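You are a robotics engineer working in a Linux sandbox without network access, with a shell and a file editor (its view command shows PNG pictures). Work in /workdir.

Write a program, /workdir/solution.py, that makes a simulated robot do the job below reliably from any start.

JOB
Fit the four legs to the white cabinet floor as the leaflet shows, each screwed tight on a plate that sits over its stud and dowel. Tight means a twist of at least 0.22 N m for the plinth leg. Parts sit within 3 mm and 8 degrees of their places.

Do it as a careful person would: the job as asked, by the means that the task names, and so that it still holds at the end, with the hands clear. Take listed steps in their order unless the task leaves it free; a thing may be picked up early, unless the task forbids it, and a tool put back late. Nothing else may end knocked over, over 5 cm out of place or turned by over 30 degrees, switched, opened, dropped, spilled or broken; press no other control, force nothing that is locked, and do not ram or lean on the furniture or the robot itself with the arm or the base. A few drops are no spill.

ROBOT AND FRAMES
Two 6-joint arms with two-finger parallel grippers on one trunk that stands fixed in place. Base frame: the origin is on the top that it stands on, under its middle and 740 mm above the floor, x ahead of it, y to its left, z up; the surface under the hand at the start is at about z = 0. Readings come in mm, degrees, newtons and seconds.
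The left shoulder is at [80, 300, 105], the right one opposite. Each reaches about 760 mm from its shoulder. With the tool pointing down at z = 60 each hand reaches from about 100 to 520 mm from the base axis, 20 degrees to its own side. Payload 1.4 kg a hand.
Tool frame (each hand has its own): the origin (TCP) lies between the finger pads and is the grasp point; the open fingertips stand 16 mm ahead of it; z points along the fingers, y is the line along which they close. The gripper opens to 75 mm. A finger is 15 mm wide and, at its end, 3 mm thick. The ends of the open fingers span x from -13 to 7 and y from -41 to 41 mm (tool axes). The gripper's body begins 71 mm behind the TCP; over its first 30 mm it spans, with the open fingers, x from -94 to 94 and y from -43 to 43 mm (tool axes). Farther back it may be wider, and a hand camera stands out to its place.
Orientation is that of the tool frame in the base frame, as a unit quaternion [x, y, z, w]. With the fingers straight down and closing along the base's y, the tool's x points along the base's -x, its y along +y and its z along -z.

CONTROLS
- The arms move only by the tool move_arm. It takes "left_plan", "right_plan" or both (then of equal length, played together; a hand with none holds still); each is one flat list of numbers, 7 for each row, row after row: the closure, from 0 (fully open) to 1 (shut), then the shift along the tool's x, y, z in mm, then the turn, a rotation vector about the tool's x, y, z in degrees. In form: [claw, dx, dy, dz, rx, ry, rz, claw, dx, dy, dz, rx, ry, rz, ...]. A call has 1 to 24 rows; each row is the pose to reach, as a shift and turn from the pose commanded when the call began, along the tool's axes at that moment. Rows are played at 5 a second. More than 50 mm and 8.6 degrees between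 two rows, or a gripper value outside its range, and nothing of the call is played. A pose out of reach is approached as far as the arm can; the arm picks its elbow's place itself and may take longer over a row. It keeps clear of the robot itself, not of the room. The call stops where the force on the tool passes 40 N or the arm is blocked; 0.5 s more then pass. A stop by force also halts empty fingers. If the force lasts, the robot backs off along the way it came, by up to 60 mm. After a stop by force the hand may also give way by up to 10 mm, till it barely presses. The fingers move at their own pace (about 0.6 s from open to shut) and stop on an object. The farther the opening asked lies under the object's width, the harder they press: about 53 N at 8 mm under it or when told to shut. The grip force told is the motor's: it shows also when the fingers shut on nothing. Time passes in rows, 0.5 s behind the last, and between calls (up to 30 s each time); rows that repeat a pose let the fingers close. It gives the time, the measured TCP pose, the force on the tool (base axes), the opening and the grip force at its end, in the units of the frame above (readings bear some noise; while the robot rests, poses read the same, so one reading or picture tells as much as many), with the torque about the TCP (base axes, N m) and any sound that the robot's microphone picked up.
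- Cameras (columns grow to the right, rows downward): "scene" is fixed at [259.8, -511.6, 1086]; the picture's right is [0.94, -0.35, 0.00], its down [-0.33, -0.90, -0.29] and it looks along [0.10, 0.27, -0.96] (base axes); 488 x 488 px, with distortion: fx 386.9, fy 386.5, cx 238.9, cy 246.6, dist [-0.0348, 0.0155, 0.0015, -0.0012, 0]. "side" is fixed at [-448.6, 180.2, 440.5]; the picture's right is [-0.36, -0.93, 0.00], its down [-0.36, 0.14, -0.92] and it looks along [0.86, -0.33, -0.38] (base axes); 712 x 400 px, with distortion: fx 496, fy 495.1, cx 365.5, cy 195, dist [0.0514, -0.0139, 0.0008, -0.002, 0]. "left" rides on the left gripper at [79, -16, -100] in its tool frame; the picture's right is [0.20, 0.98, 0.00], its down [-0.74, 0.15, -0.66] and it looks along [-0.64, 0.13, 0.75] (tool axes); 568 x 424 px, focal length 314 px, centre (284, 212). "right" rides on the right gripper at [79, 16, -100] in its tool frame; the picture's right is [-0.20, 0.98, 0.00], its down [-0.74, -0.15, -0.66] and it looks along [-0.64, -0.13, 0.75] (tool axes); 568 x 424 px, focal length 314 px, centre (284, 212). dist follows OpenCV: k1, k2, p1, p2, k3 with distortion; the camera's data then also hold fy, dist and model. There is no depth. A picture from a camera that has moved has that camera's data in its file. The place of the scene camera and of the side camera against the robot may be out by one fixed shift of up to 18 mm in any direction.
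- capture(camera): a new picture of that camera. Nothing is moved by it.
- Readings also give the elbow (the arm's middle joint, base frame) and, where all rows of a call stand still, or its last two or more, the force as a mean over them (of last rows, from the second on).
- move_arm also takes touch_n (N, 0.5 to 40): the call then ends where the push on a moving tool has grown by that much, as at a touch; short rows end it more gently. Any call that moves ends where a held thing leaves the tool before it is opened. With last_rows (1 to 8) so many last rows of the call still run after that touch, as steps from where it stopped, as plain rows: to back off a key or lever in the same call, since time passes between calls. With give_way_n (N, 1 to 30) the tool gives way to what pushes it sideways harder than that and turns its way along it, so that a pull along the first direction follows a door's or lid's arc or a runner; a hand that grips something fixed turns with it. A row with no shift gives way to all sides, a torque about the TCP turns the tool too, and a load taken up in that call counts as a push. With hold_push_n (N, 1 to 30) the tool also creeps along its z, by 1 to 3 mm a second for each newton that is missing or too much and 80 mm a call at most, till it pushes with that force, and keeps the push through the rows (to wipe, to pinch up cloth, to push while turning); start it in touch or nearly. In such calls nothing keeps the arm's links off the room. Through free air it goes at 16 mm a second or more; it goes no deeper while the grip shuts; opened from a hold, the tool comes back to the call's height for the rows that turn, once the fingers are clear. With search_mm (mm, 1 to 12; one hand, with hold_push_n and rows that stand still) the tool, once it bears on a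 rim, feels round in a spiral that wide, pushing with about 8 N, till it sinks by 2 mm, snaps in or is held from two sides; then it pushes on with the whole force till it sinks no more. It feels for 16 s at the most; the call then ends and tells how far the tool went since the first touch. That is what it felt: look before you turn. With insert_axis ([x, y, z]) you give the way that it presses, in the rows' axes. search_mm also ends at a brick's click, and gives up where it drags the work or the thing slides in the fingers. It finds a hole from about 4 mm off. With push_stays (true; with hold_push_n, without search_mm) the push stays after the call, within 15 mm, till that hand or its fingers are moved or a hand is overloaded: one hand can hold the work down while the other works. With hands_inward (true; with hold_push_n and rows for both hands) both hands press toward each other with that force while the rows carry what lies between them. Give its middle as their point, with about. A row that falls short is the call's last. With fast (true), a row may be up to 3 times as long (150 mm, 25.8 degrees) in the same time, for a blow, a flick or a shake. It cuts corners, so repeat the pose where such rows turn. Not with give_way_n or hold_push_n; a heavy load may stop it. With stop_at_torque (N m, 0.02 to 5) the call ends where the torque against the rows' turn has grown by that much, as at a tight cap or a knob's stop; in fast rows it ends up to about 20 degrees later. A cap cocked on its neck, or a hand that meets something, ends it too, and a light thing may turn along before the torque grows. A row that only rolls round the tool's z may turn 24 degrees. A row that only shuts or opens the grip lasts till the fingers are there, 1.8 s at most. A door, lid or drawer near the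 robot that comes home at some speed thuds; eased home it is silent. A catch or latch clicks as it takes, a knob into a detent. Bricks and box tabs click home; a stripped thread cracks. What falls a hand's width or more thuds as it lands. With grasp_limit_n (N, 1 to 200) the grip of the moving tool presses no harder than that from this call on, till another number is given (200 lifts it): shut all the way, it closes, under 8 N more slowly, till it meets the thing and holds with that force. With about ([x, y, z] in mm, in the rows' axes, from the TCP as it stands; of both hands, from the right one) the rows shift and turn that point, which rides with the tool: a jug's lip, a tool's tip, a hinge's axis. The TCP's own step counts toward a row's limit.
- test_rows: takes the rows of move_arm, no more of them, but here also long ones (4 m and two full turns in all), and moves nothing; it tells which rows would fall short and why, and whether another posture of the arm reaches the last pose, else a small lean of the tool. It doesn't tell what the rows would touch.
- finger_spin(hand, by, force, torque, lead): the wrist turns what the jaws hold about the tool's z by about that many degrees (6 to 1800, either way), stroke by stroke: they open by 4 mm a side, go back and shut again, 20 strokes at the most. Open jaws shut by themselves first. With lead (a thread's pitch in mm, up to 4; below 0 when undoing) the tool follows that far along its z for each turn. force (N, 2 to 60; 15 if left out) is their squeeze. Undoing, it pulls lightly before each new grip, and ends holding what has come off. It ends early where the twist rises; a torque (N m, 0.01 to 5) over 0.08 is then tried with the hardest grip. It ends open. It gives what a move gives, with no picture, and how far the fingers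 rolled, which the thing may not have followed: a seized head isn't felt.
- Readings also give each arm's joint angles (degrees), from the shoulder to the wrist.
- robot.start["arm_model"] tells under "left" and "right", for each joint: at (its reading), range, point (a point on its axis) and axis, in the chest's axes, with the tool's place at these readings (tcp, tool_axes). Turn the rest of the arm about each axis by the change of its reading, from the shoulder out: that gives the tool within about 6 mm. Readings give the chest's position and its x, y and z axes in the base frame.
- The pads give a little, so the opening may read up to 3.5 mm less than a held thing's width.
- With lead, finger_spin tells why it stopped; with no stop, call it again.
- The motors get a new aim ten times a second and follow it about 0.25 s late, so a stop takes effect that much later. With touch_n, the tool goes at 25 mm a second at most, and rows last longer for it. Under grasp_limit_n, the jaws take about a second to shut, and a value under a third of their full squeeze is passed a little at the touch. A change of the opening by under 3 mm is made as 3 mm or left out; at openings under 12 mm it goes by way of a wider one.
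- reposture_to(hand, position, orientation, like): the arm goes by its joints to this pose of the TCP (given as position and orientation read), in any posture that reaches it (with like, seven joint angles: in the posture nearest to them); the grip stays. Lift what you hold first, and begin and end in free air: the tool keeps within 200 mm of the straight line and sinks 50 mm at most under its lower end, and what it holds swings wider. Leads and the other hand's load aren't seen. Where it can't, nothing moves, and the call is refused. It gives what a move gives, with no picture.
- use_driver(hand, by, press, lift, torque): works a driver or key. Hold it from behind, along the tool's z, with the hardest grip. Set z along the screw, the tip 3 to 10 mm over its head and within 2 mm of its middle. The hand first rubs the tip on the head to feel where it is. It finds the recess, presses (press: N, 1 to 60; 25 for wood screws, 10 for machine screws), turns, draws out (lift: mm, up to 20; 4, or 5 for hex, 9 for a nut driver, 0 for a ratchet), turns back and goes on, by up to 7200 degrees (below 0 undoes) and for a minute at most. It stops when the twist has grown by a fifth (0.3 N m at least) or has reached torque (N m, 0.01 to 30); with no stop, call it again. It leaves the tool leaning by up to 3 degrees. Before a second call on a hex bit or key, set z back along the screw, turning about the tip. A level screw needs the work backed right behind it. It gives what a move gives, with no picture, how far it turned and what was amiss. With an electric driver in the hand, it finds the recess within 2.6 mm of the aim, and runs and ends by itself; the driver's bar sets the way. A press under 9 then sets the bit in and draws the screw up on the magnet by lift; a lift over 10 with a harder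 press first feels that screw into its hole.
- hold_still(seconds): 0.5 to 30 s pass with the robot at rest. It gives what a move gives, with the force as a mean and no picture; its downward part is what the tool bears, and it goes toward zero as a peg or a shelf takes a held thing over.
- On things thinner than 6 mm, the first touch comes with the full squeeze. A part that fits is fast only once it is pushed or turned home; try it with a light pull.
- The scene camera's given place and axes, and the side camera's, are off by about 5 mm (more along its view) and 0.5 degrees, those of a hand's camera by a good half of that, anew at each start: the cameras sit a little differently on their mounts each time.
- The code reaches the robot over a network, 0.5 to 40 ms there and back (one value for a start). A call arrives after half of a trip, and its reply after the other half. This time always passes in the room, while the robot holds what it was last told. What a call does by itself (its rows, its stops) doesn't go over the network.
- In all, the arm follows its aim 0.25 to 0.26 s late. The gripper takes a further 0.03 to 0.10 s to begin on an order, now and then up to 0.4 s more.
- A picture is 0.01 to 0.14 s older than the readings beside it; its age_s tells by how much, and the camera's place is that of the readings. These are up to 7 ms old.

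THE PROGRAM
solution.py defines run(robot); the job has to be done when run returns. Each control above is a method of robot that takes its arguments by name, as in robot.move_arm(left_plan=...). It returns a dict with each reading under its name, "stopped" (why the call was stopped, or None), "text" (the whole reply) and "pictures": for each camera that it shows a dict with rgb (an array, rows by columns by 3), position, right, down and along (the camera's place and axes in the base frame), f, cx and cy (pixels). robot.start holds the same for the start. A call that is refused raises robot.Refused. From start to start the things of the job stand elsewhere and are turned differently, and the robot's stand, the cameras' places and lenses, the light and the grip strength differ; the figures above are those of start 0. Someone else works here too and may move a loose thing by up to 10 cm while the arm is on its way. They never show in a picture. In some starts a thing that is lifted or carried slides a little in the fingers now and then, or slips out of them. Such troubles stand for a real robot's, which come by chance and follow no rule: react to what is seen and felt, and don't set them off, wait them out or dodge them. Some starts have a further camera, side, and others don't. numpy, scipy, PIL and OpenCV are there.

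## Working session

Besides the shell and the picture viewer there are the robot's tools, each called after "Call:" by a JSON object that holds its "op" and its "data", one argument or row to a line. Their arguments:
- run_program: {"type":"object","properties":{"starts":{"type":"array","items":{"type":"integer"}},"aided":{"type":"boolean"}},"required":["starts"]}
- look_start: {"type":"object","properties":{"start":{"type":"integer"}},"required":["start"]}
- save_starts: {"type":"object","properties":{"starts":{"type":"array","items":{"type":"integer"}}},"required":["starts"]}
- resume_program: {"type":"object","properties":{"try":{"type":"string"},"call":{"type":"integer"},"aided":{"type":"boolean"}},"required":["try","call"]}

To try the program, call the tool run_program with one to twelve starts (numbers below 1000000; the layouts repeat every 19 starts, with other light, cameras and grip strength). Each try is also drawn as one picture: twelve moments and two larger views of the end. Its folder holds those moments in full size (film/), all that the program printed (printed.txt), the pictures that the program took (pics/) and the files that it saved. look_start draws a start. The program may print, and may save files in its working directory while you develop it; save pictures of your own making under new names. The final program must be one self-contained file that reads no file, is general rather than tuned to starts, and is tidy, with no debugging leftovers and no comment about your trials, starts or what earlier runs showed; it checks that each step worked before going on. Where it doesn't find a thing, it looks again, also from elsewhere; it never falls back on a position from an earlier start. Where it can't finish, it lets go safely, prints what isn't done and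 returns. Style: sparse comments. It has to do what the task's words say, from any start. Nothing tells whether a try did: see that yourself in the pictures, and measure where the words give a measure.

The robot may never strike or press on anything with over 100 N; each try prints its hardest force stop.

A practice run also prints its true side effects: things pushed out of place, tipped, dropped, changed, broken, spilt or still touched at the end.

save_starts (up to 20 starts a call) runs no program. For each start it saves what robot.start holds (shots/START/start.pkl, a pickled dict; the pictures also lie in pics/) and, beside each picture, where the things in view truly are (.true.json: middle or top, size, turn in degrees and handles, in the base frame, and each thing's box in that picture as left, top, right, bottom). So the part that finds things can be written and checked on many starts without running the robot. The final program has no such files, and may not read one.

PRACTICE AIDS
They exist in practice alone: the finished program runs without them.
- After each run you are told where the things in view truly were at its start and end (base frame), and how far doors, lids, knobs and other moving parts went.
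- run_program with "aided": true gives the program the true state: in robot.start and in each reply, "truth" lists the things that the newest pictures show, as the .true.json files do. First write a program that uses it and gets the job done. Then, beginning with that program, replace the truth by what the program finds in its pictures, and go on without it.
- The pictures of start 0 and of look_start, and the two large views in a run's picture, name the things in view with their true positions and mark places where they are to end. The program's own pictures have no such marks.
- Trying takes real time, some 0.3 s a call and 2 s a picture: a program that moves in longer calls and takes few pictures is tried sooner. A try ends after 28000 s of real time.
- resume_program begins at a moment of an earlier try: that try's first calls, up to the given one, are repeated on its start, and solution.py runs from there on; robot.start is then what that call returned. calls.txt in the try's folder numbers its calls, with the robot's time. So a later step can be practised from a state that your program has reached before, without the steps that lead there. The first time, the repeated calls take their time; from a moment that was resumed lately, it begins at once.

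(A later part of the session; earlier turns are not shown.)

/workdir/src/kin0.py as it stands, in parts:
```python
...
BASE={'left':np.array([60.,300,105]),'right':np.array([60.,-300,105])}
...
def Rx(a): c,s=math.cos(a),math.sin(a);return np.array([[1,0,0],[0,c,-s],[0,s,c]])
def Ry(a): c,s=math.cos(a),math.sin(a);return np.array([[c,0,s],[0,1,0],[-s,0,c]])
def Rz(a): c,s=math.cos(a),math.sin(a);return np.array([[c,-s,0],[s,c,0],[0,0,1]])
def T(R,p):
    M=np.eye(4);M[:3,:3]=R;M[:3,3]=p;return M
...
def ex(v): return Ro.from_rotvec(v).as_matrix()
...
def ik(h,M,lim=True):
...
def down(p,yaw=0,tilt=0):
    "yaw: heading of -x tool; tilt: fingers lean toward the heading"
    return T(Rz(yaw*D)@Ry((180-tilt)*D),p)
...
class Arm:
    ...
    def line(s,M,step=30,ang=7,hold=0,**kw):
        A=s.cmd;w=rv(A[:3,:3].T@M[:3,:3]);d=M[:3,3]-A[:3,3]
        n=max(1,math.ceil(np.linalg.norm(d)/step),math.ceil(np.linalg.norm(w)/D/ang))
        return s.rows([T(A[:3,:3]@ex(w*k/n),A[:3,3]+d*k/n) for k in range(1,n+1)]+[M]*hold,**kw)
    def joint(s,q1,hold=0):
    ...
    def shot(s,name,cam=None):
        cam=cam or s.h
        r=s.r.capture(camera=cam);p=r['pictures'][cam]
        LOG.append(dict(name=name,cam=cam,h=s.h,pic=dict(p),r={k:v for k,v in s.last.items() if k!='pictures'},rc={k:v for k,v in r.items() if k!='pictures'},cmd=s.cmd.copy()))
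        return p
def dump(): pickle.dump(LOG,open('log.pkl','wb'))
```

```bash
cd /workdir; ls . runs runs/003_start28 runs/003_start28/*/ | head -100; head -c 4500 runs/003_start28/printed.txt; head -20 runs/003_start28/calls.txt
```

```text
.:
exp
k0.py
pics
runs
shots
solution.py
src
start0
v

runs:
003_start28

runs/003_start28:
calls.txt
film
film.png
log.pkl
pics
printed.txt
solution.py

runs/003_start28/film/:
00_0s.png
01_6s.png
02_14s.png
03_14s.png
04_22s.png
05_27s.png
06_34s.png
07_40s.png
08_48s.png
09_48s.png
10_48s.png
11_48s.png

runs/003_start28/pics/:
000_left.json
000_left.png
000_right.json
000_right.png
000_scene.json
000_scene.png
000_side.json
000_side.png
002_left.json
002_left.png
005_left.json
005_left.png
008_left.json
008_left.png
010_left.json
010_left.png
012_left.json
012_left.png
015_left.json
015_left.png
017_left.json
017_left.png
019_left.json
019_left.png
022_left.json
022_left.png
024_left.json
024_left.png
026_left.json
026_left.png
029_left.json
029_left.png
031_left.json
031_left.png
034_left.json
034_left.png
036_left.json
036_left.png
038_right.json
038_right.png
041_left.json
041_left.png
043_right.json
043_right.png
044_left.json
044_left.png
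047_right.json
047_right.png
048_left.json
048_left.png
049_scene.json
049_scene.png
050_side.json
050_side.png
0.28072772680289404 [ 0.04 -0.03 -0.04  0.01  0.05  0.05]
0.4807815782475018 [ 0.06  0.08 -0.07  0.14 -0.06 -0.03]
0.41304516792297363 dict_keys(['stopped', 'text', 't', 'left_position', 'left_orientation', 'left_ft_force', 'left_torque', 'left_opening', 'left_grasp_force', 'left_joint angles', 'left_elbow', 'right_position', 'right_orientation', 'right_ft_force', 'right_torque', 'right_opening', 'right_grasp_force', 'right_joint angles', 'right_elbow', "left joints allow a turn about the tool's z of", 'chest position', 'chest axes', 'truth', 'pictures']) dict_keys([]) t: 1.2
left_position: [332.2, 298.3, 149.5]
left_orientation: [0.002, 1.0, 0.001, 0.0]
left_ft_force: [3.4, -0.4, 1.5]
left_torque: [-0.02, -0.02, -0.04]
left_opening: 75.0
left_grasp_force: 0.0
left_joint angles: [0.4, 9.8, 0.0, 88.4, 81.8, 90.1, 0.2]
left_elbow: [125.0, 298.9, 365.1]
right_position: [396.7, -296.3, 121.6]
right_orientation: [0.001, 1.0, 0.003, -0.017]
right_ft_force: [0.7, 0.0, 0.1]
right_torque: [0.03, 0.03, 0.02]
right_opening: 75.0
right_grasp_force: 0.1
right_joint angles: [0.4, 26.3, 0.0, 73.2, 82.3, 89.7, 0.5]
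right_elbow: [197.0, -299.0, 342.0]
left joints allow a turn about the tool's z of: [120.0, -120.0]
chest position: [-0.1, 0.1, 105.1]
chest axes: [[1.0, 0.0, 0.0], [0.0, 1.0, 0.0], [0.0, 0.0, 1.0]] [ 2.2   1.3  -0.5   0.11  0.   -0.23]
0.3175694942474365 dict_keys(['stopped', 'text', 'taken', 'truth', 'pictures']) taken
0.46597766876220703 dict_keys(['stopped', 'text', 't', 'left_position', 'left_orientation', 'left_ft_force', 'left_mean force', 'left_torque', 'left_opening', 'left_grasp_force', 'left_joint angles', 'left_elbow', 'right_position', 'right_orientation', 'right_ft_force', 'right_mean force', 'right_torque', 'right_opening', 'right_grasp_force', 'right_joint angles', 'right_elbow', 'chest position', 'chest axes', 'truth', 'pictures']) t: 2.8
left_position: [332.2, 298.4, 149.4]
left_orientation: [0.002, 1.0, 0.001, -0.001]
left_ft_force: [1.7, 0.2, 1.1]
left_mean force: [1.67, 0.19, 0.72]
left_torque: [-0.01, 0.03, -0.01]
left_opening: 75.0
left_grasp_force: 0.0
left_joint angles: [0.4, 9.8, 0.0, 88.4, 81.8, 90.1, 0.2]
left_elbow: [125.1, 300.0, 365.1]
right_position: [396.7, -296.4, 121.6]
right_orientation: [0.001, 1.0, 0.003, -0.017]
right_ft_force: [0.3, -0.4, 0.7]
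right_mean force: [-0.09, -0.01, -0.09]
right_torque: [0.0, 0.02, 0.0]
right_opening: 75.0
right_grasp_force: 0.2
right_joint angles: [0.4, 26.3, 0.0, 73.2, 82.3, 89.7, 0.5]
right_elbow: [197.0, -299.0, 342.0]
chest position: [-0.1, 0.1, 105.1]
chest axes: [[1.0, 0.0, 0.0], [0.0, 1.0, 0.0], [0.0, 0.0, 1.0]]
board1 [ 0.8   0.4   0.2  -0.07  0.15 -0.13] [ 0.2   0.25 -0.33  0.18  0.1   0.3 ] [1.1, -0.7, 1.1] 4.7 0.6354539394378662 0.3305966854095459
board2 [ 0.8   0.5   0.6  -0.16 -0.04  0.41] [ 0.22 -0.09 -0.02 -0.09  0.1  -0.18] [-1.2, 2.1, -0.9] 6.1 0.4706759452819824 0.4001882076263428
stud1 [ 0.7  -0.7   1.9   0.02  0.26  0.25] [ 0.1   0.37 -0.85  0.78  0.1  -0.2 ] [1.2, -2.3, 1.8] 7.5 0.45641660690307617 0.29284048080444336
stud2 [-0.2  -0.5  -0.3   0.45  0.13  0.26] [-0.17  0.49 -0.38  0.29 -0.1  -0.47] [1.1, 0.2, -1.1] 9.8 0.7772843837738037 0.34465694427490234
plate1 [ 0.8  -0.6   0.9   0.08  0.14 -0.34] [-0.35  0.17 -0.34  0.27 -0.2  -0.05] [-1.2, 0.1, -0.5] 14.4 1.5241694450378418 0.5227921009063721
plate2 [ 0.6   1.4   2.7   0.28 -0.16 -0.09] [ 0.05 -0.11 -0.49  0.3  -0.2   0.25] [0.4, -0.3, 0.5] 15.6 0.40854477882385254 0.2699596881866455
plate3 [ 0.8  -0.1  -1.5  -0.08  0.08 -0.4 ] [-0.06  0.43 -0.12 -0.12  0.    0.34] [2.4, 0.5, -0.2] 18.0 0.8325488567352295 0.32297444343566895
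plate4 [ 0.6   0.5  -0.2   0.03  0.11  0.45] [ 0.01  0.27 -0.25 -0.03 -0.1  -0.29] [0.6, 1.2, 0.1] 22.0 1.5110595226287842 0.4712789058685303
leg1 [-2.9  -1.   -2.8  -0.23  0.   -0.34] [-0.15 -0.63  1.22 -0.59  0.2   0.15] [-1.3, 0.4, -1.4] 23.6 0.637305736541748 0.298321008682251
leg2 [-1.6  -0.8   1.1  -0.11 -0.46 -0.34] [-0.15 -0.82  0.48  0.04  0.1   0.15] [2.5, 1.2, -0.3] 24.8 0.4356355667114258 0.2982475757598877
leg3 [ 0.5   0.3   0.4   0.16 -0.03 -0.2 ] [-0.03  0.18 -0.19  0.11 -0.1   0.17] [4.4, -0.6, 1.3] 27.4 0.9673454761505127 0.46512794494628906
leg4 [ 0.7   1.7  -0.   -0.04 -0.25  0.36] [ 0.49 -0.16  0.11 -0.25 -0.    0.09] [-1.1, 0.2, -0.3] 31.8 1.7148447036743164 0.35832691192626953
stand [ 0.8  -1.8   0.9   0.34 -0.34 -0.46] [-0.45 -0.23 -0.01 -0.16 -0.2  -0.05] [-8.0, -0.5, -2.3] 34.3 1.0317835807800293 0.45154428482055664
up [ 1.5  -0.   -1 1.2 s move_arm
2 1.2 s capture
3 2.8 s hold_still
4 4.7 s move_arm
5 4.7 s capture
6 6.1 s move_arm
7 6.1 s capture
8 7.5 s move_arm
9 7.5 s capture
10 9.8 s move_arm
11 9.9 s capture
12 14.4 s move_arm
13 14.5 s capture
14 15.6 s move_arm
15 15.7 s capture
16 18.0 s move_arm
17 18.0 s capture
18 22.0 s move_arm
19 22.0 s capture
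20 23.6 s move_arm
```

```bash
cd /workdir; cat > mont.py <<'E'
import sys,pickle,cv2,numpy as np
def mont(ims,cols,out,scale=1,gamma=1):
    h=max(i.shape[0] for i in ims);w=max(i.shape[1] for i in ims)
    ims=[cv2.copyMakeBorder(i,0,h-i.shape[0],0,w-i.shape[1],0) for i in ims]
    while len(ims)%cols: ims.append(np.zeros_like(ims[0]))
    m=np.vstack([np.hstack(ims[r:r+cols]) for r in range(0,len(ims),cols)])
    if gamma!=1: m=(255*(m/255.)**gamma).astype(np.uint8)
    if scale!=1: m=cv2.resize(m,None,fx=scale,fy=scale,interpolation=cv2.INTER_CUBIC if scale>1 else cv2.INTER_AREA)
    cv2.imwrite(out,m)
if __name__=='__main__':
    L=pickle.load(open(sys.argv[1]+'/log.pkl','rb'))
    sel=eval(sys.argv[2]) if len(sys.argv)>2 else range(len(L))
    ims=[]
    for i in sel:
        im=L[i]['pic']['rgb'][:,:,::-1].copy();cv2.putText(im,f"{i} {L[i]['name']}",(5,20),0,.7,(0,255,255),2);ims.append(im)
    mont(ims,int(sys.argv[3]) if len(sys.argv)>3 else 3,'v/a.png',float(sys.argv[4]) if len(sys.argv)>4 else 1,0.75)
E
python3 mont.py runs/003_start28 "range(12)"; cp v/a.png v/b.png; python3 mont.py runs/003_start28 "[12,13,15,17,19,21]"
```

```text
(no output)
```

View /workdir/v/b.png

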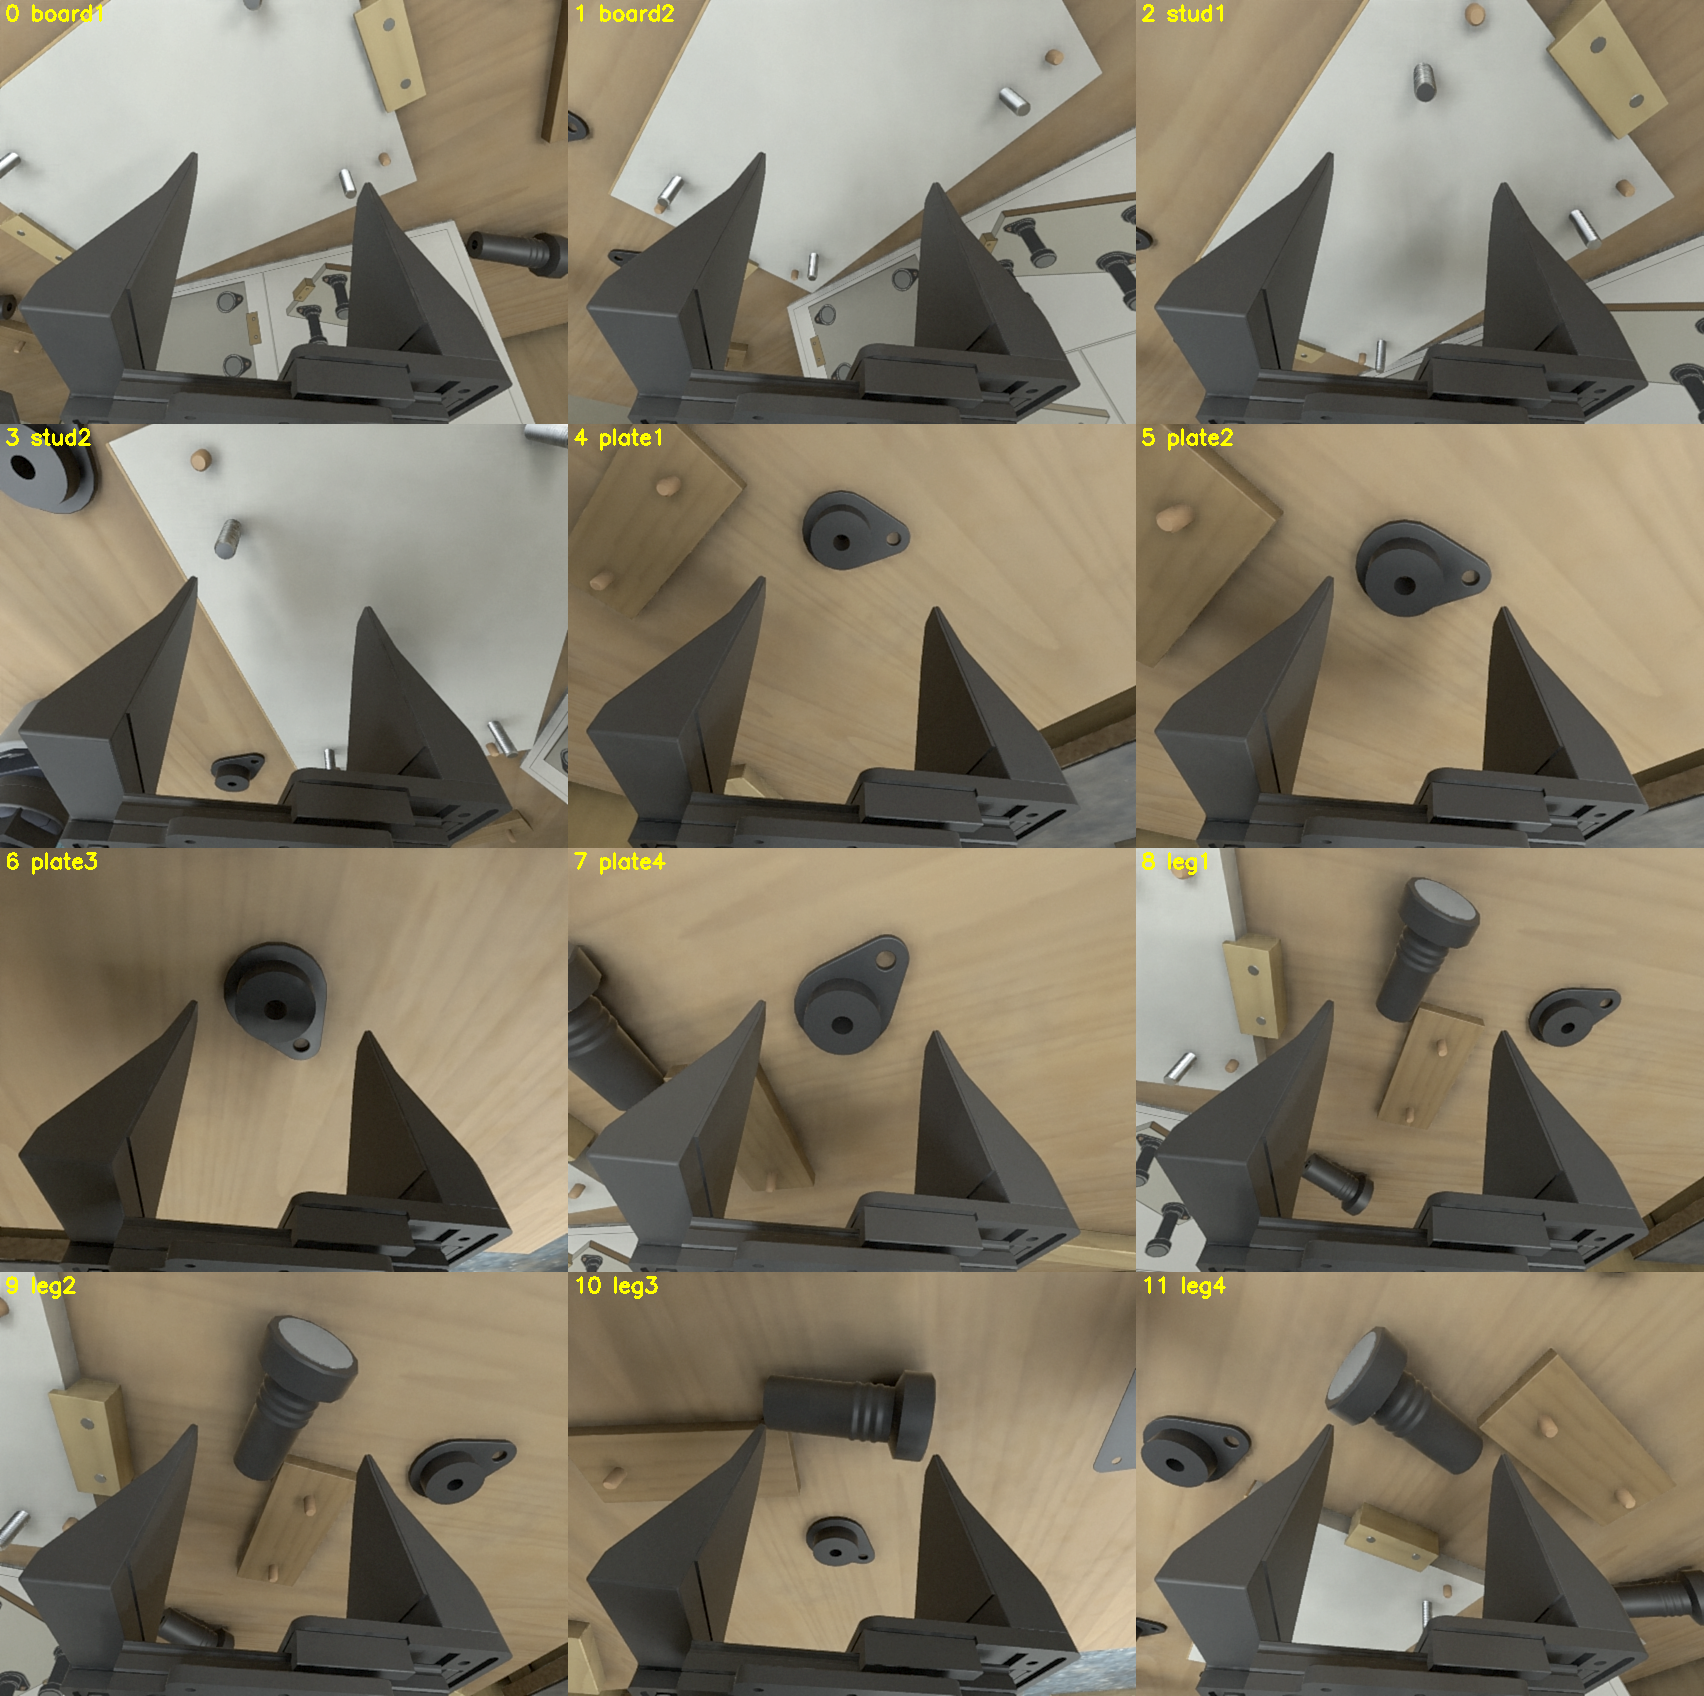

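View /workdir/v/a.png

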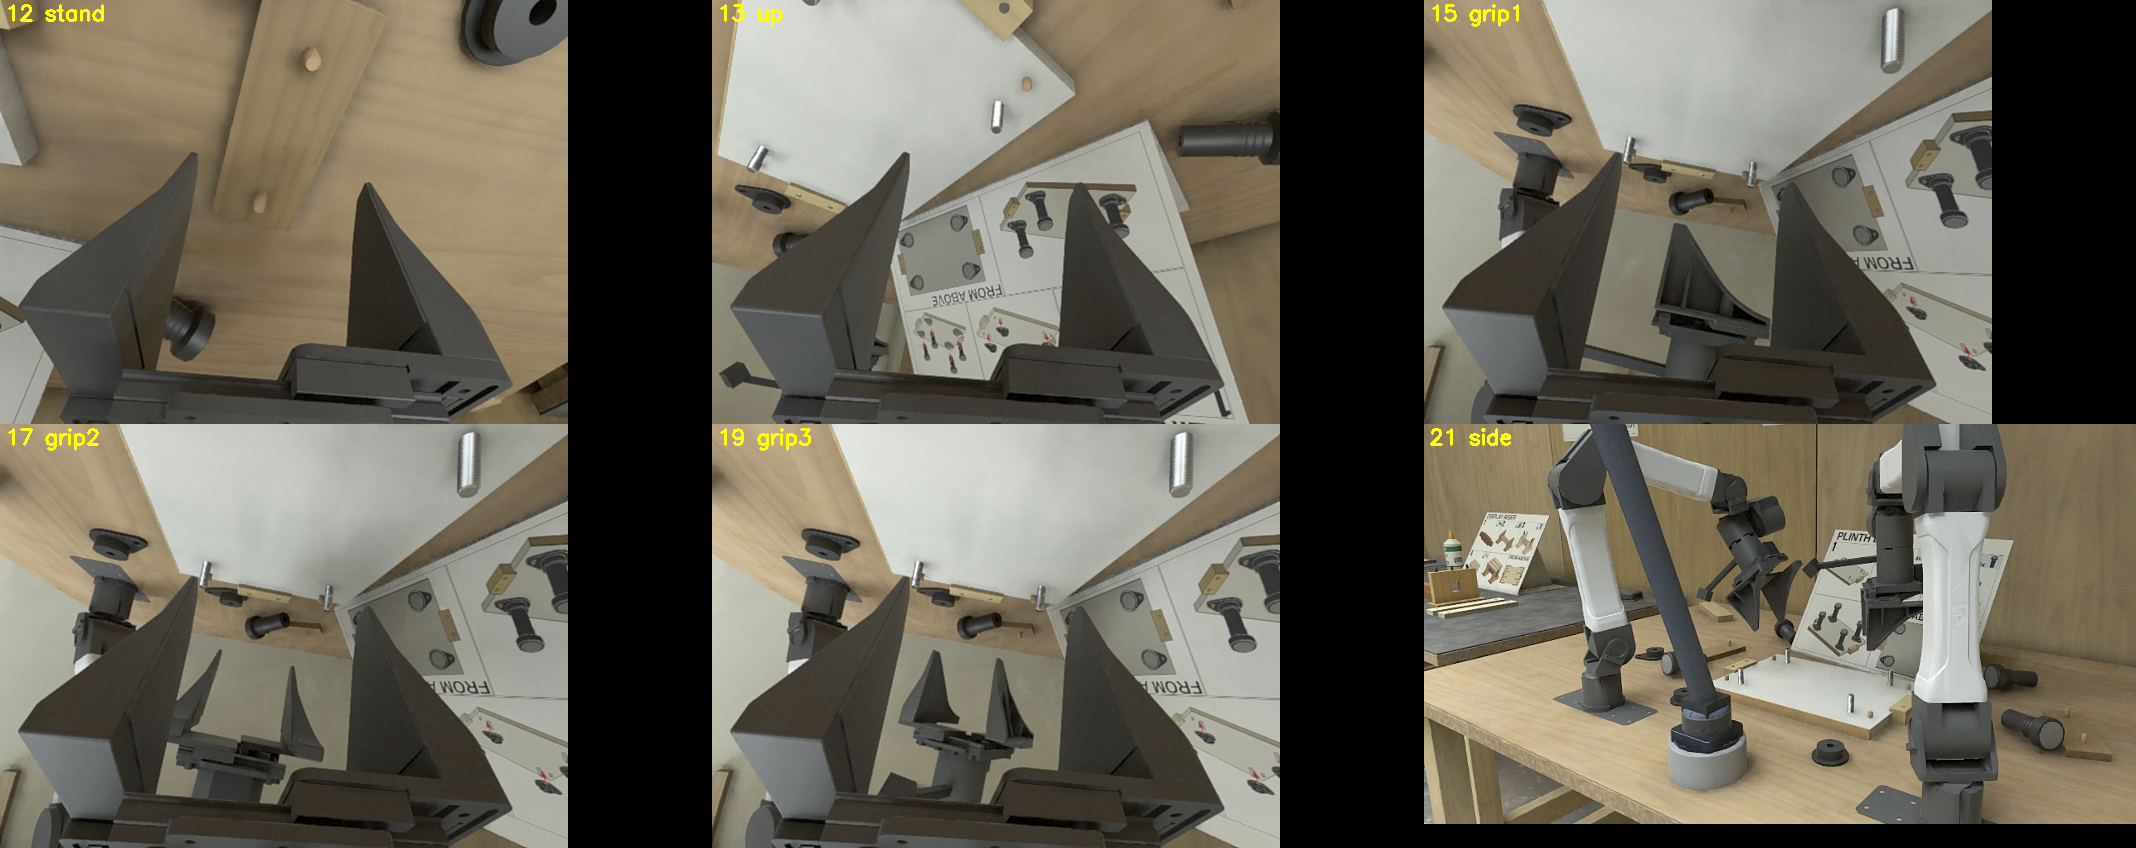

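```bash
cd /workdir; python3 -c "
from mont import *
L=pickle.load(open('runs/003_start28/log.pkl','rb'))
def c(i,x,y,w=100,h=80): return L[i]['pic']['rgb'][max(0,y-h):y+h,max(0,x-w):x+w,::-1]
mont([c(7,290,145),c(6,275,150),c(10,280,145),c(9,160,125,100,90),c(11,265,130),c(2,310,80)],3,'v/a.png',3.3,0.6)
mont([c(15,265,290,130,100),c(17,240,300,130,100),L[21]['pic']['rgb'][30:240,290:550,::-1]],3,'v/b.png',2.5,0.6)
"
```

```text
(no output)
```

View /workdir/v/a.png

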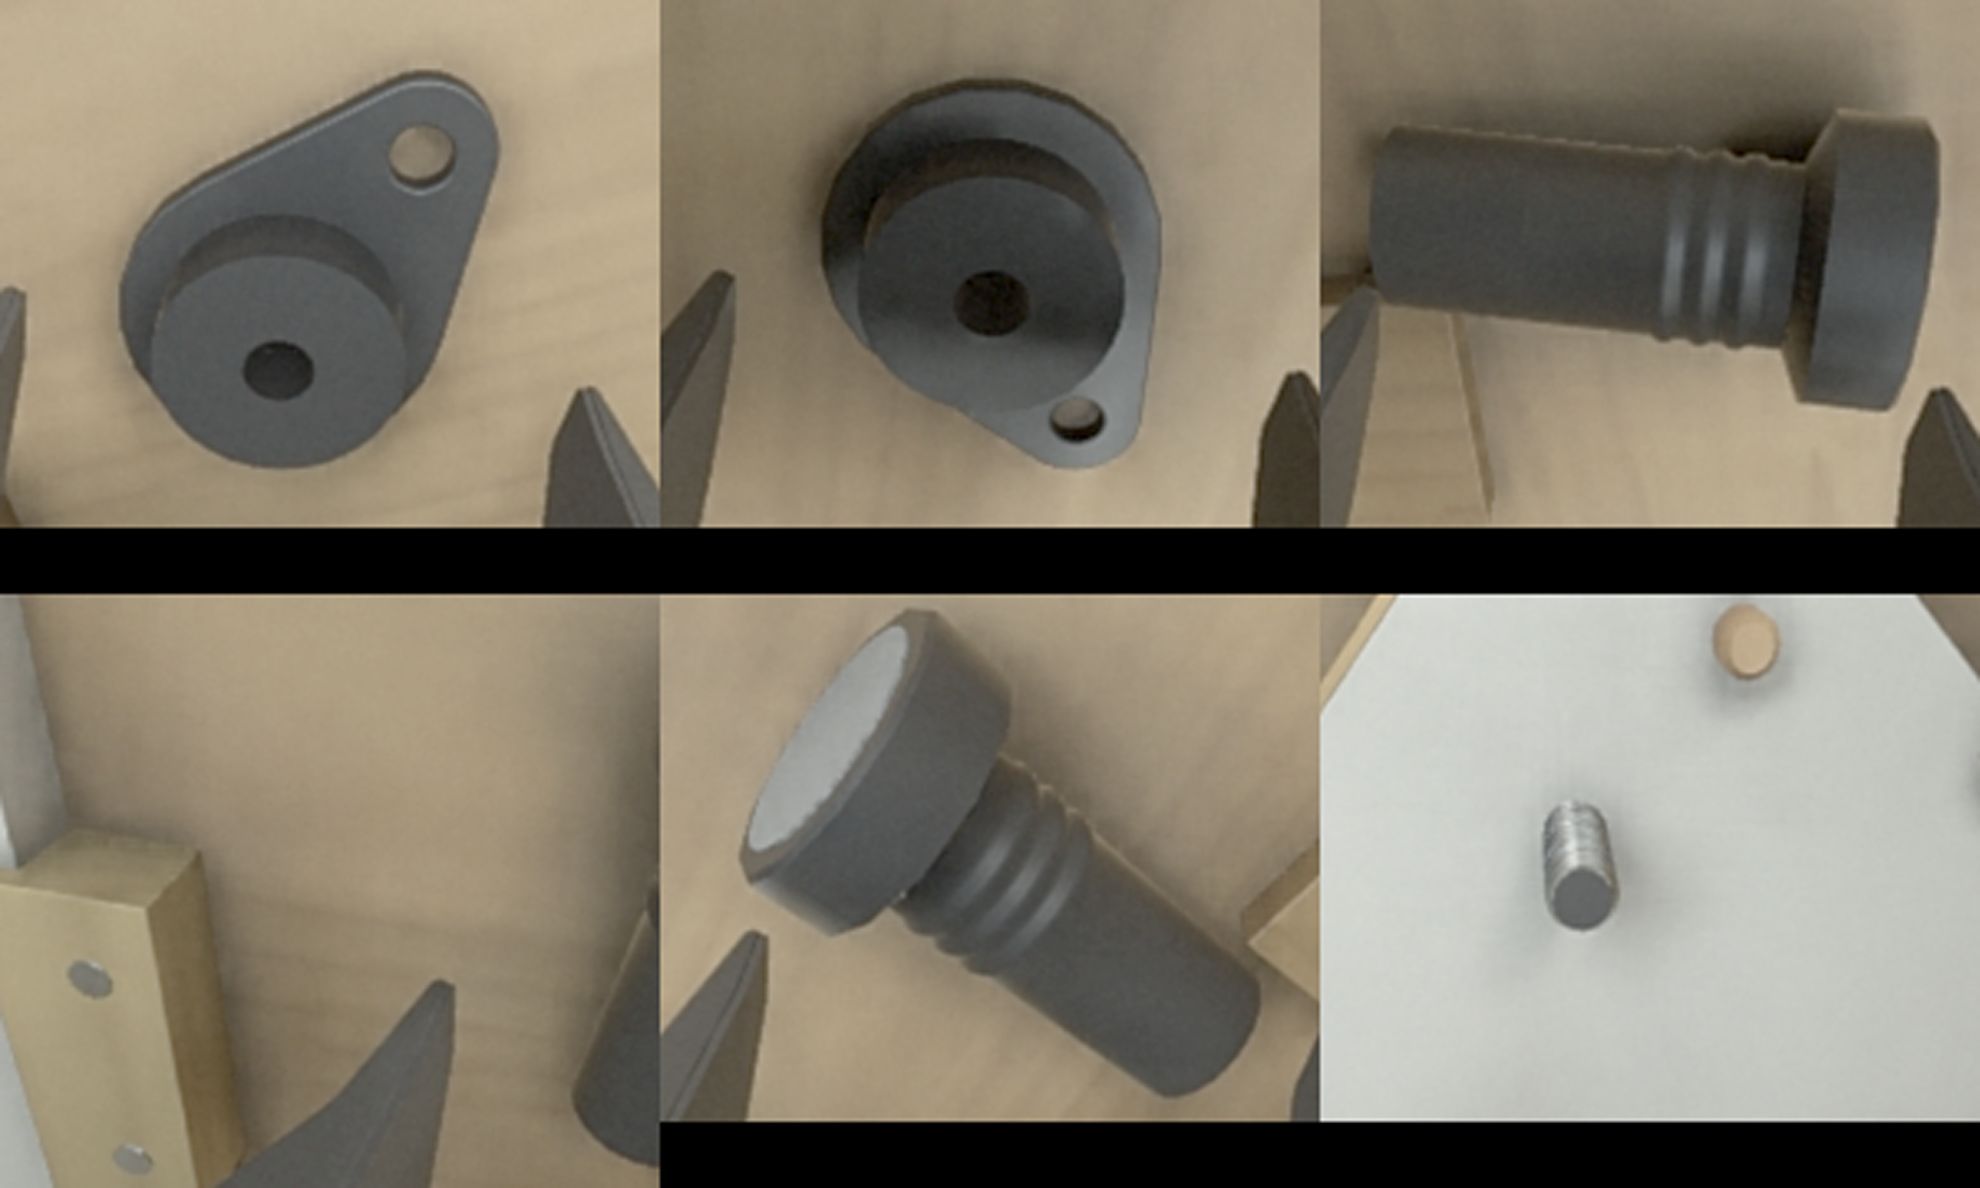

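View /workdir/v/b.png

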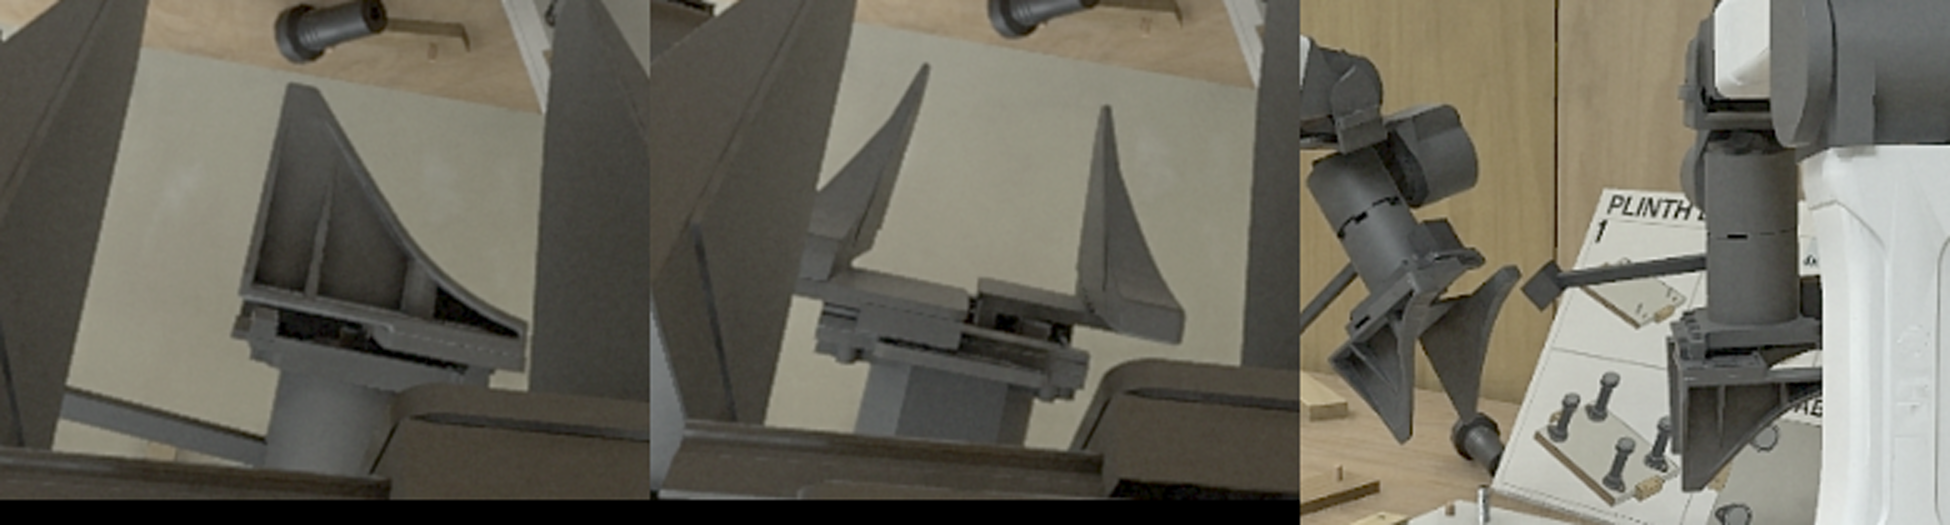

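```bash
cd /workdir; cat > exp/rect.py <<'E'
import pickle,numpy as np,cv2,sys
sys.path.insert(0,'.')
from mont import mont
def proj(p,P):
    R=np.array([p['right'],p['down'],p['along']]);X=(P-p['position'])@R.T
    x,y=X[...,0]/X[...,2],X[...,1]/X[...,2]
    if 'dist' in p:
        k1,k2,p1,p2,k3=p['dist'];r=x*x+y*y;g=1+k1*r+k2*r*r
        x,y=x*g+2*p1*x*y+p2*(r+2*x*x),y*g+p1*(r+2*y*y)+2*p2*x*y
    return np.stack([p['f']*x+p['cx'],p.get('fy',p['f'])*y+p['cy']],-1)
def rect(p,x0,x1,y0,y1,s,z):
    X,Y=np.meshgrid(np.arange(x1,x0,-s),np.arange(y1,y0,-s),indexing='ij')
    uv=proj(p,np.stack([X,Y,X*0+z],-1)).astype(np.float32)
    return cv2.remap(p['rgb'][:,:,::-1],uv[...,0],uv[...,1],cv2.INTER_CUBIC)
if __name__=='__main__':
    ims=[]
    for i in (4,26,3,15):
        p=pickle.load(open(f'shots/{i}/start.pkl','rb'))['pictures']['scene']
        im=rect(p,-400,1100,-1100,1100,2.5,0)
        for x in range(-400,1100,100):
            cv2.line(im,(0,int((1100-x)/2.5)),(880,int((1100-x)/2.5)),(0,255,255) if x==0 else (90,140,140),1);cv2.putText(im,str(x),(0,int((1100-x)/2.5)),0,.4,(0,255,255))
        for y in range(-1100,1100,100):
            cv2.line(im,(int((1100-y)/2.5),0),(int((1100-y)/2.5),600),(0,255,255) if y==0 else (90,140,140),1);cv2.putText(im,str(y//100),(int((1100-y)/2.5),10),0,.4,(0,255,255))
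        ims.append(im)
    mont(ims,2,'v/a.png',1,.7)
    p=pickle.load(open(f'shots/28/start.pkl','rb'))['pictures']['scene']
    cv2.imwrite('v/b.png',rect(p,150,450,-200,240,0.5,18))
E
python3 exp/rect.py
```

```text
(no output)
```

View /workdir/v/a.png

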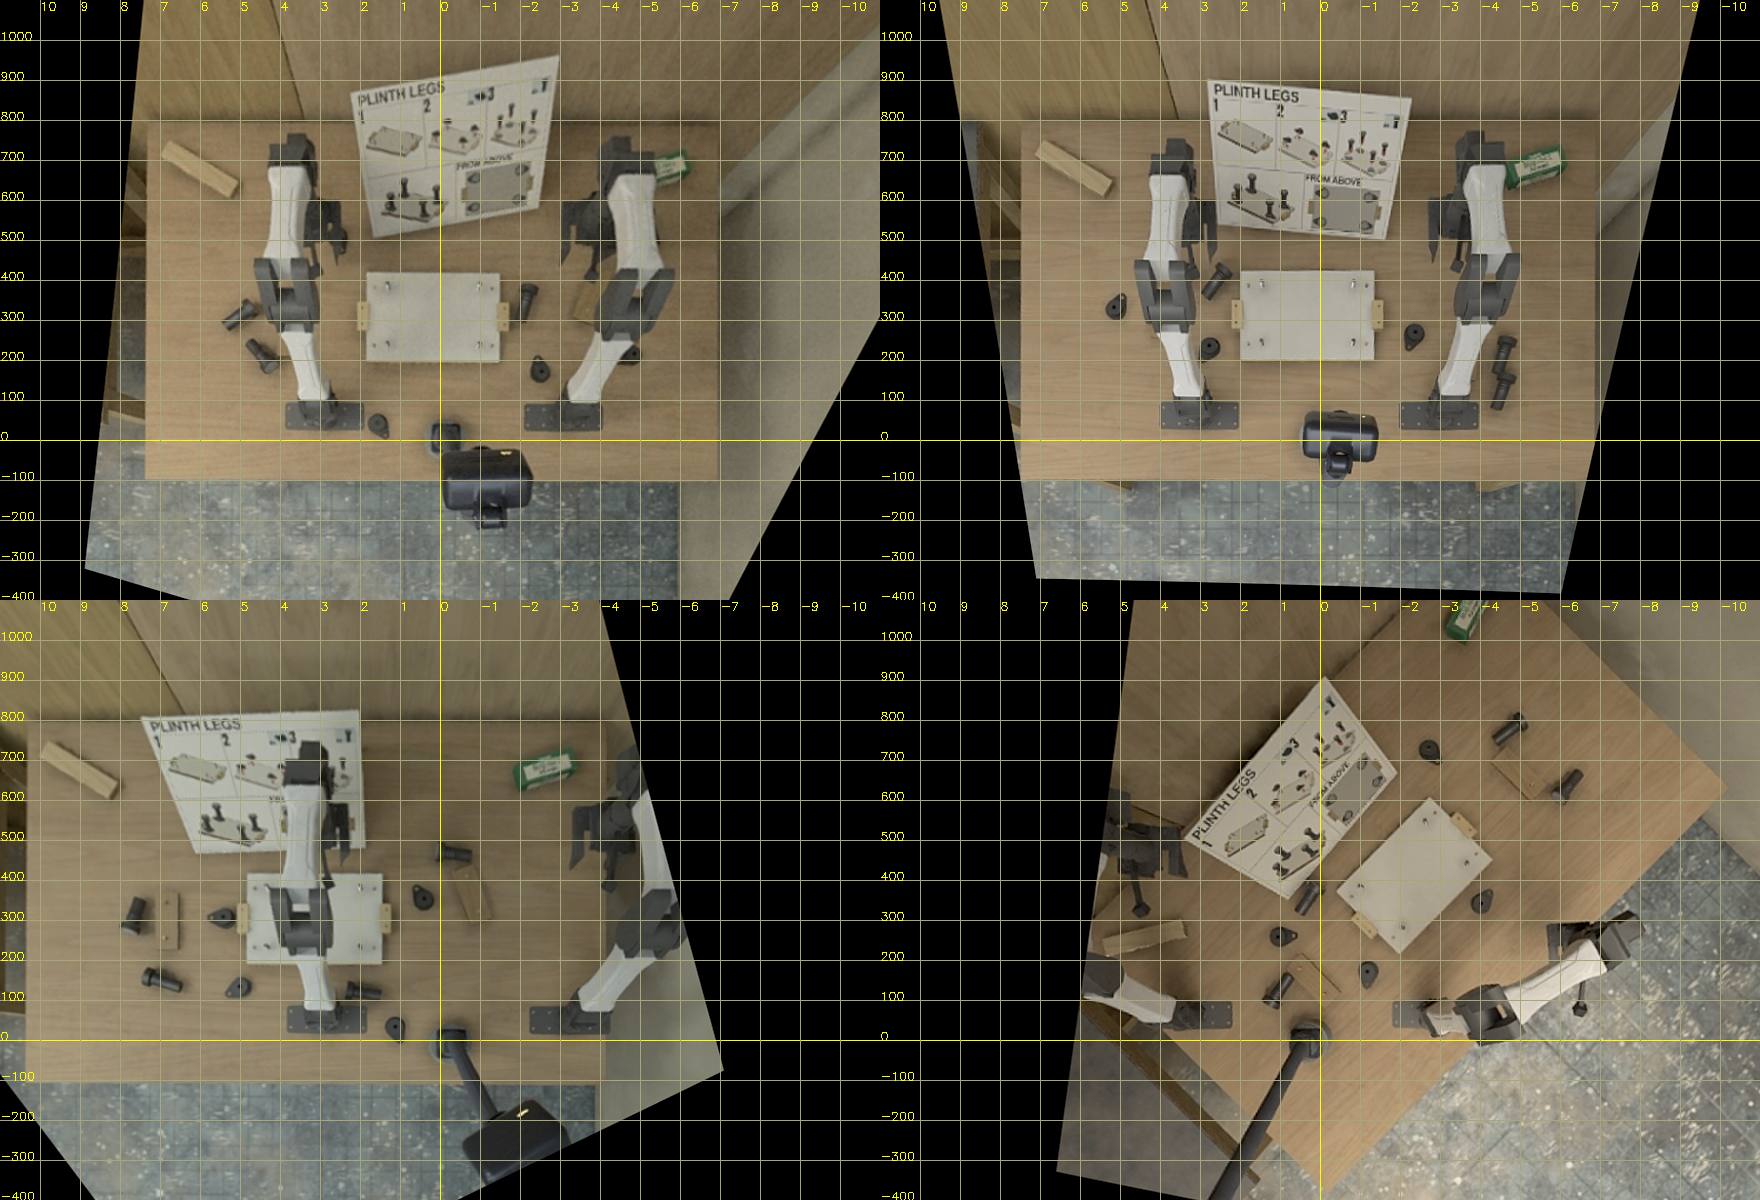

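View /workdir/v/b.png

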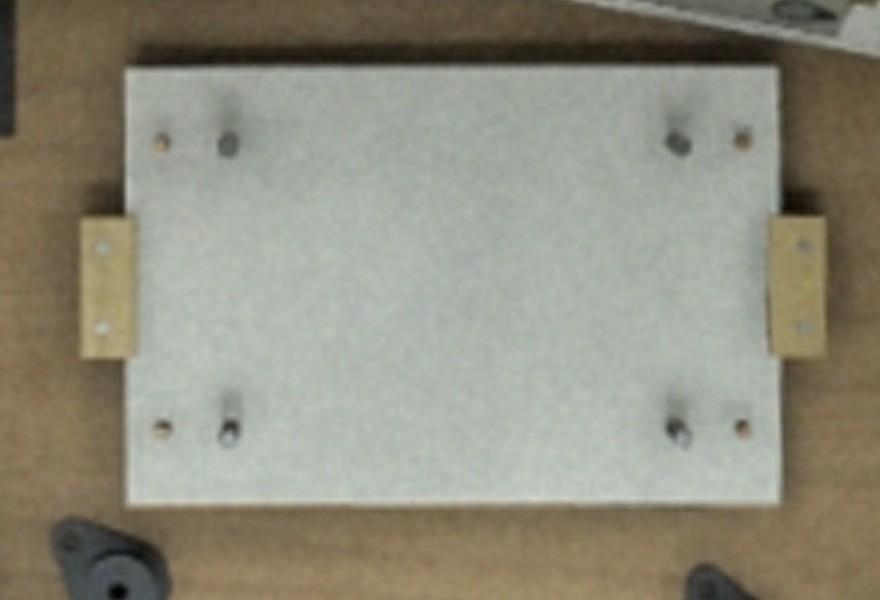

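```bash
cd /workdir; cat > exp/e2.py <<'E'
def run(robot):
    rng=np.random.default_rng(1)
    arms=[Arm(robot,'left'),Arm(robot,'right')]
    for a in arms:
        sg=1 if a.h=='left' else -1
        k=0
        while k<22:
            p=np.array([rng.uniform(220,340),rng.uniform(-60,170)*sg+20,rng.uniform(85,190)])
            az=math.atan2(p[1]-BASE[a.h][1],p[0]-60)/D
            M=T(Rz(az*D)@Ry((180-rng.uniform(-20,35))*D)@Rx(rng.uniform(-25,25)*D)@Rz(rng.uniform(-110,110)*D),p)
            q=ik(a.h,M)
            if q is None or (np.abs(q[3])>84*D): continue
            c=M@np.array([79,-16*sg,-100,1]);d=M[:3,:3]@np.array([-.64,.13*sg,.75])
            d2=d-0.3*M[:3,:3]@np.array([-.74,.15*sg,-.66])
            hit=c[:3]-d2*c[2]/d2[2]
            if d2[2]>-.5 or abs(hit[0]-300)>130 or abs(hit[1]-30)>190: continue
            if (M@np.array([-94,0,-70,1]))[0]>430: continue
            a.joint(q,hold=1);a.shot('cal');k+=1
        q=ik(a.h,a.cmd);a.joint(down([300,300*sg,170]))
    dump()
E
cat src/kin0.py exp/e2.py > solution.py
cat > exp/vis0.py <<'E'
import sys; sys.path[:0]=['src','.']
from kin0 import *
from mont import mont
def cam_pose(p):
    R=np.array([p['right'],p['down'],p['along']]).T;u,_,v=np.linalg.svd(R);return T(u@v,p['position'])
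def proj(p,X):
    x,y=X[...,0]/X[...,2],X[...,1]/X[...,2]
    return np.stack([p['f']*x+p['cx'],p['f']*y+p['cy']],-1)
def ap(M,P): return P@M[:3,:3].T+M[:3,3]
def ring(r,z,x=0,y=0,n=48):
    a=np.arange(n)*2*np.pi/n;return np.c_[x+r*np.cos(a),y+r*np.sin(a),np.full(n,float(z))]
def rev(prof,x=0,y=0,n=48): return np.vstack([ring(r,z,x,y,n) for r,z in prof])
def samp(im,uv): 
    uv=uv.astype(np.float32)
    if uv.ndim==2: return cv2.remap(im,uv[None,:,0],uv[None,:,1],cv2.INTER_LINEAR,borderMode=cv2.BORDER_REPLICATE)[0]
    return cv2.remap(im,uv[...,0],uv[...,1],cv2.INTER_LINEAR,borderMode=cv2.BORDER_REPLICATE)
def twist(M,x): return M@T(ex(x[3:]*D),x[:3])
FL=np.array([[196,146],[202,158],[184,250],[160,368],[275,378],[292,340],[344,344],[350,220],[362,178],[372,178],[396,216],[440,254],[480,300],[520,385],[470,424],[55,424],[62,385],[14,306],[40,274],[110,218],[164,182]])
def fmask(h):
    m=np.zeros((424,568),np.uint8);P=FL.copy()
    if h=='right': P[:,0]=567-P[:,0]
    cv2.fillPoly(m,[P],1);return cv2.dilate(m,np.ones((25,25),np.uint8))
def hull(uv):
    i=cv2.convexHull(uv.astype(np.float32),returnPoints=False)[:,0];a=uv[i];e=np.roll(a,-1,0)-a;l=np.linalg.norm(e,axis=1)
    n=np.c_[e[:,1],-e[:,0]]/l[:,None].clip(1e-9)
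    if n[0]@(a[0]-a.mean(0))<0: n=-n
    return i,a,e,l,n
def sd(H,x): return ((x[:,None,:]-H[1][None])*H[4][None]).sum(-1).max(1)
def contour(H,step):
    i,a,e,l,n=H;c=np.r_[0,np.cumsum(l)];s=np.arange(0,c[-1],step);k=np.searchsorted(c,s,'right')-1
    return a[k]+e[k]*((s-c[k])/l[k])[:,None],n[k]
def search(im,uv,n,R,thr):
    t=np.arange(-R-1.5,R+1.6,.5);pr=0
    tg=np.c_[-n[:,1],n[:,0]]
    for o in (-1,0,1): pr=pr+samp(im,uv[:,None]+t[None,:,None]*n[:,None]+o*tg[:,None])/3
    g=pr[:,4:]-pr[:,:-4]+pr[:,3:-1]-pr[:,1:-3];tt=t[2:-2]
    k=(g*np.exp(-.5*(tt/R)**2))[:,1:-1].argmax(1)+1;r=np.arange(len(k))
    a,b,c=g[r,k-1],g[r,k],g[r,k+1];den=a-2*b+c
    off=tt[k]+.25*np.clip((a-c)/np.minimum(den,-1e-6),-2,2)
    return uv+off[:,None]*n,(b>thr)&(b>=a-1)&(b>=c-1)
E
```

```text
(no output)
```

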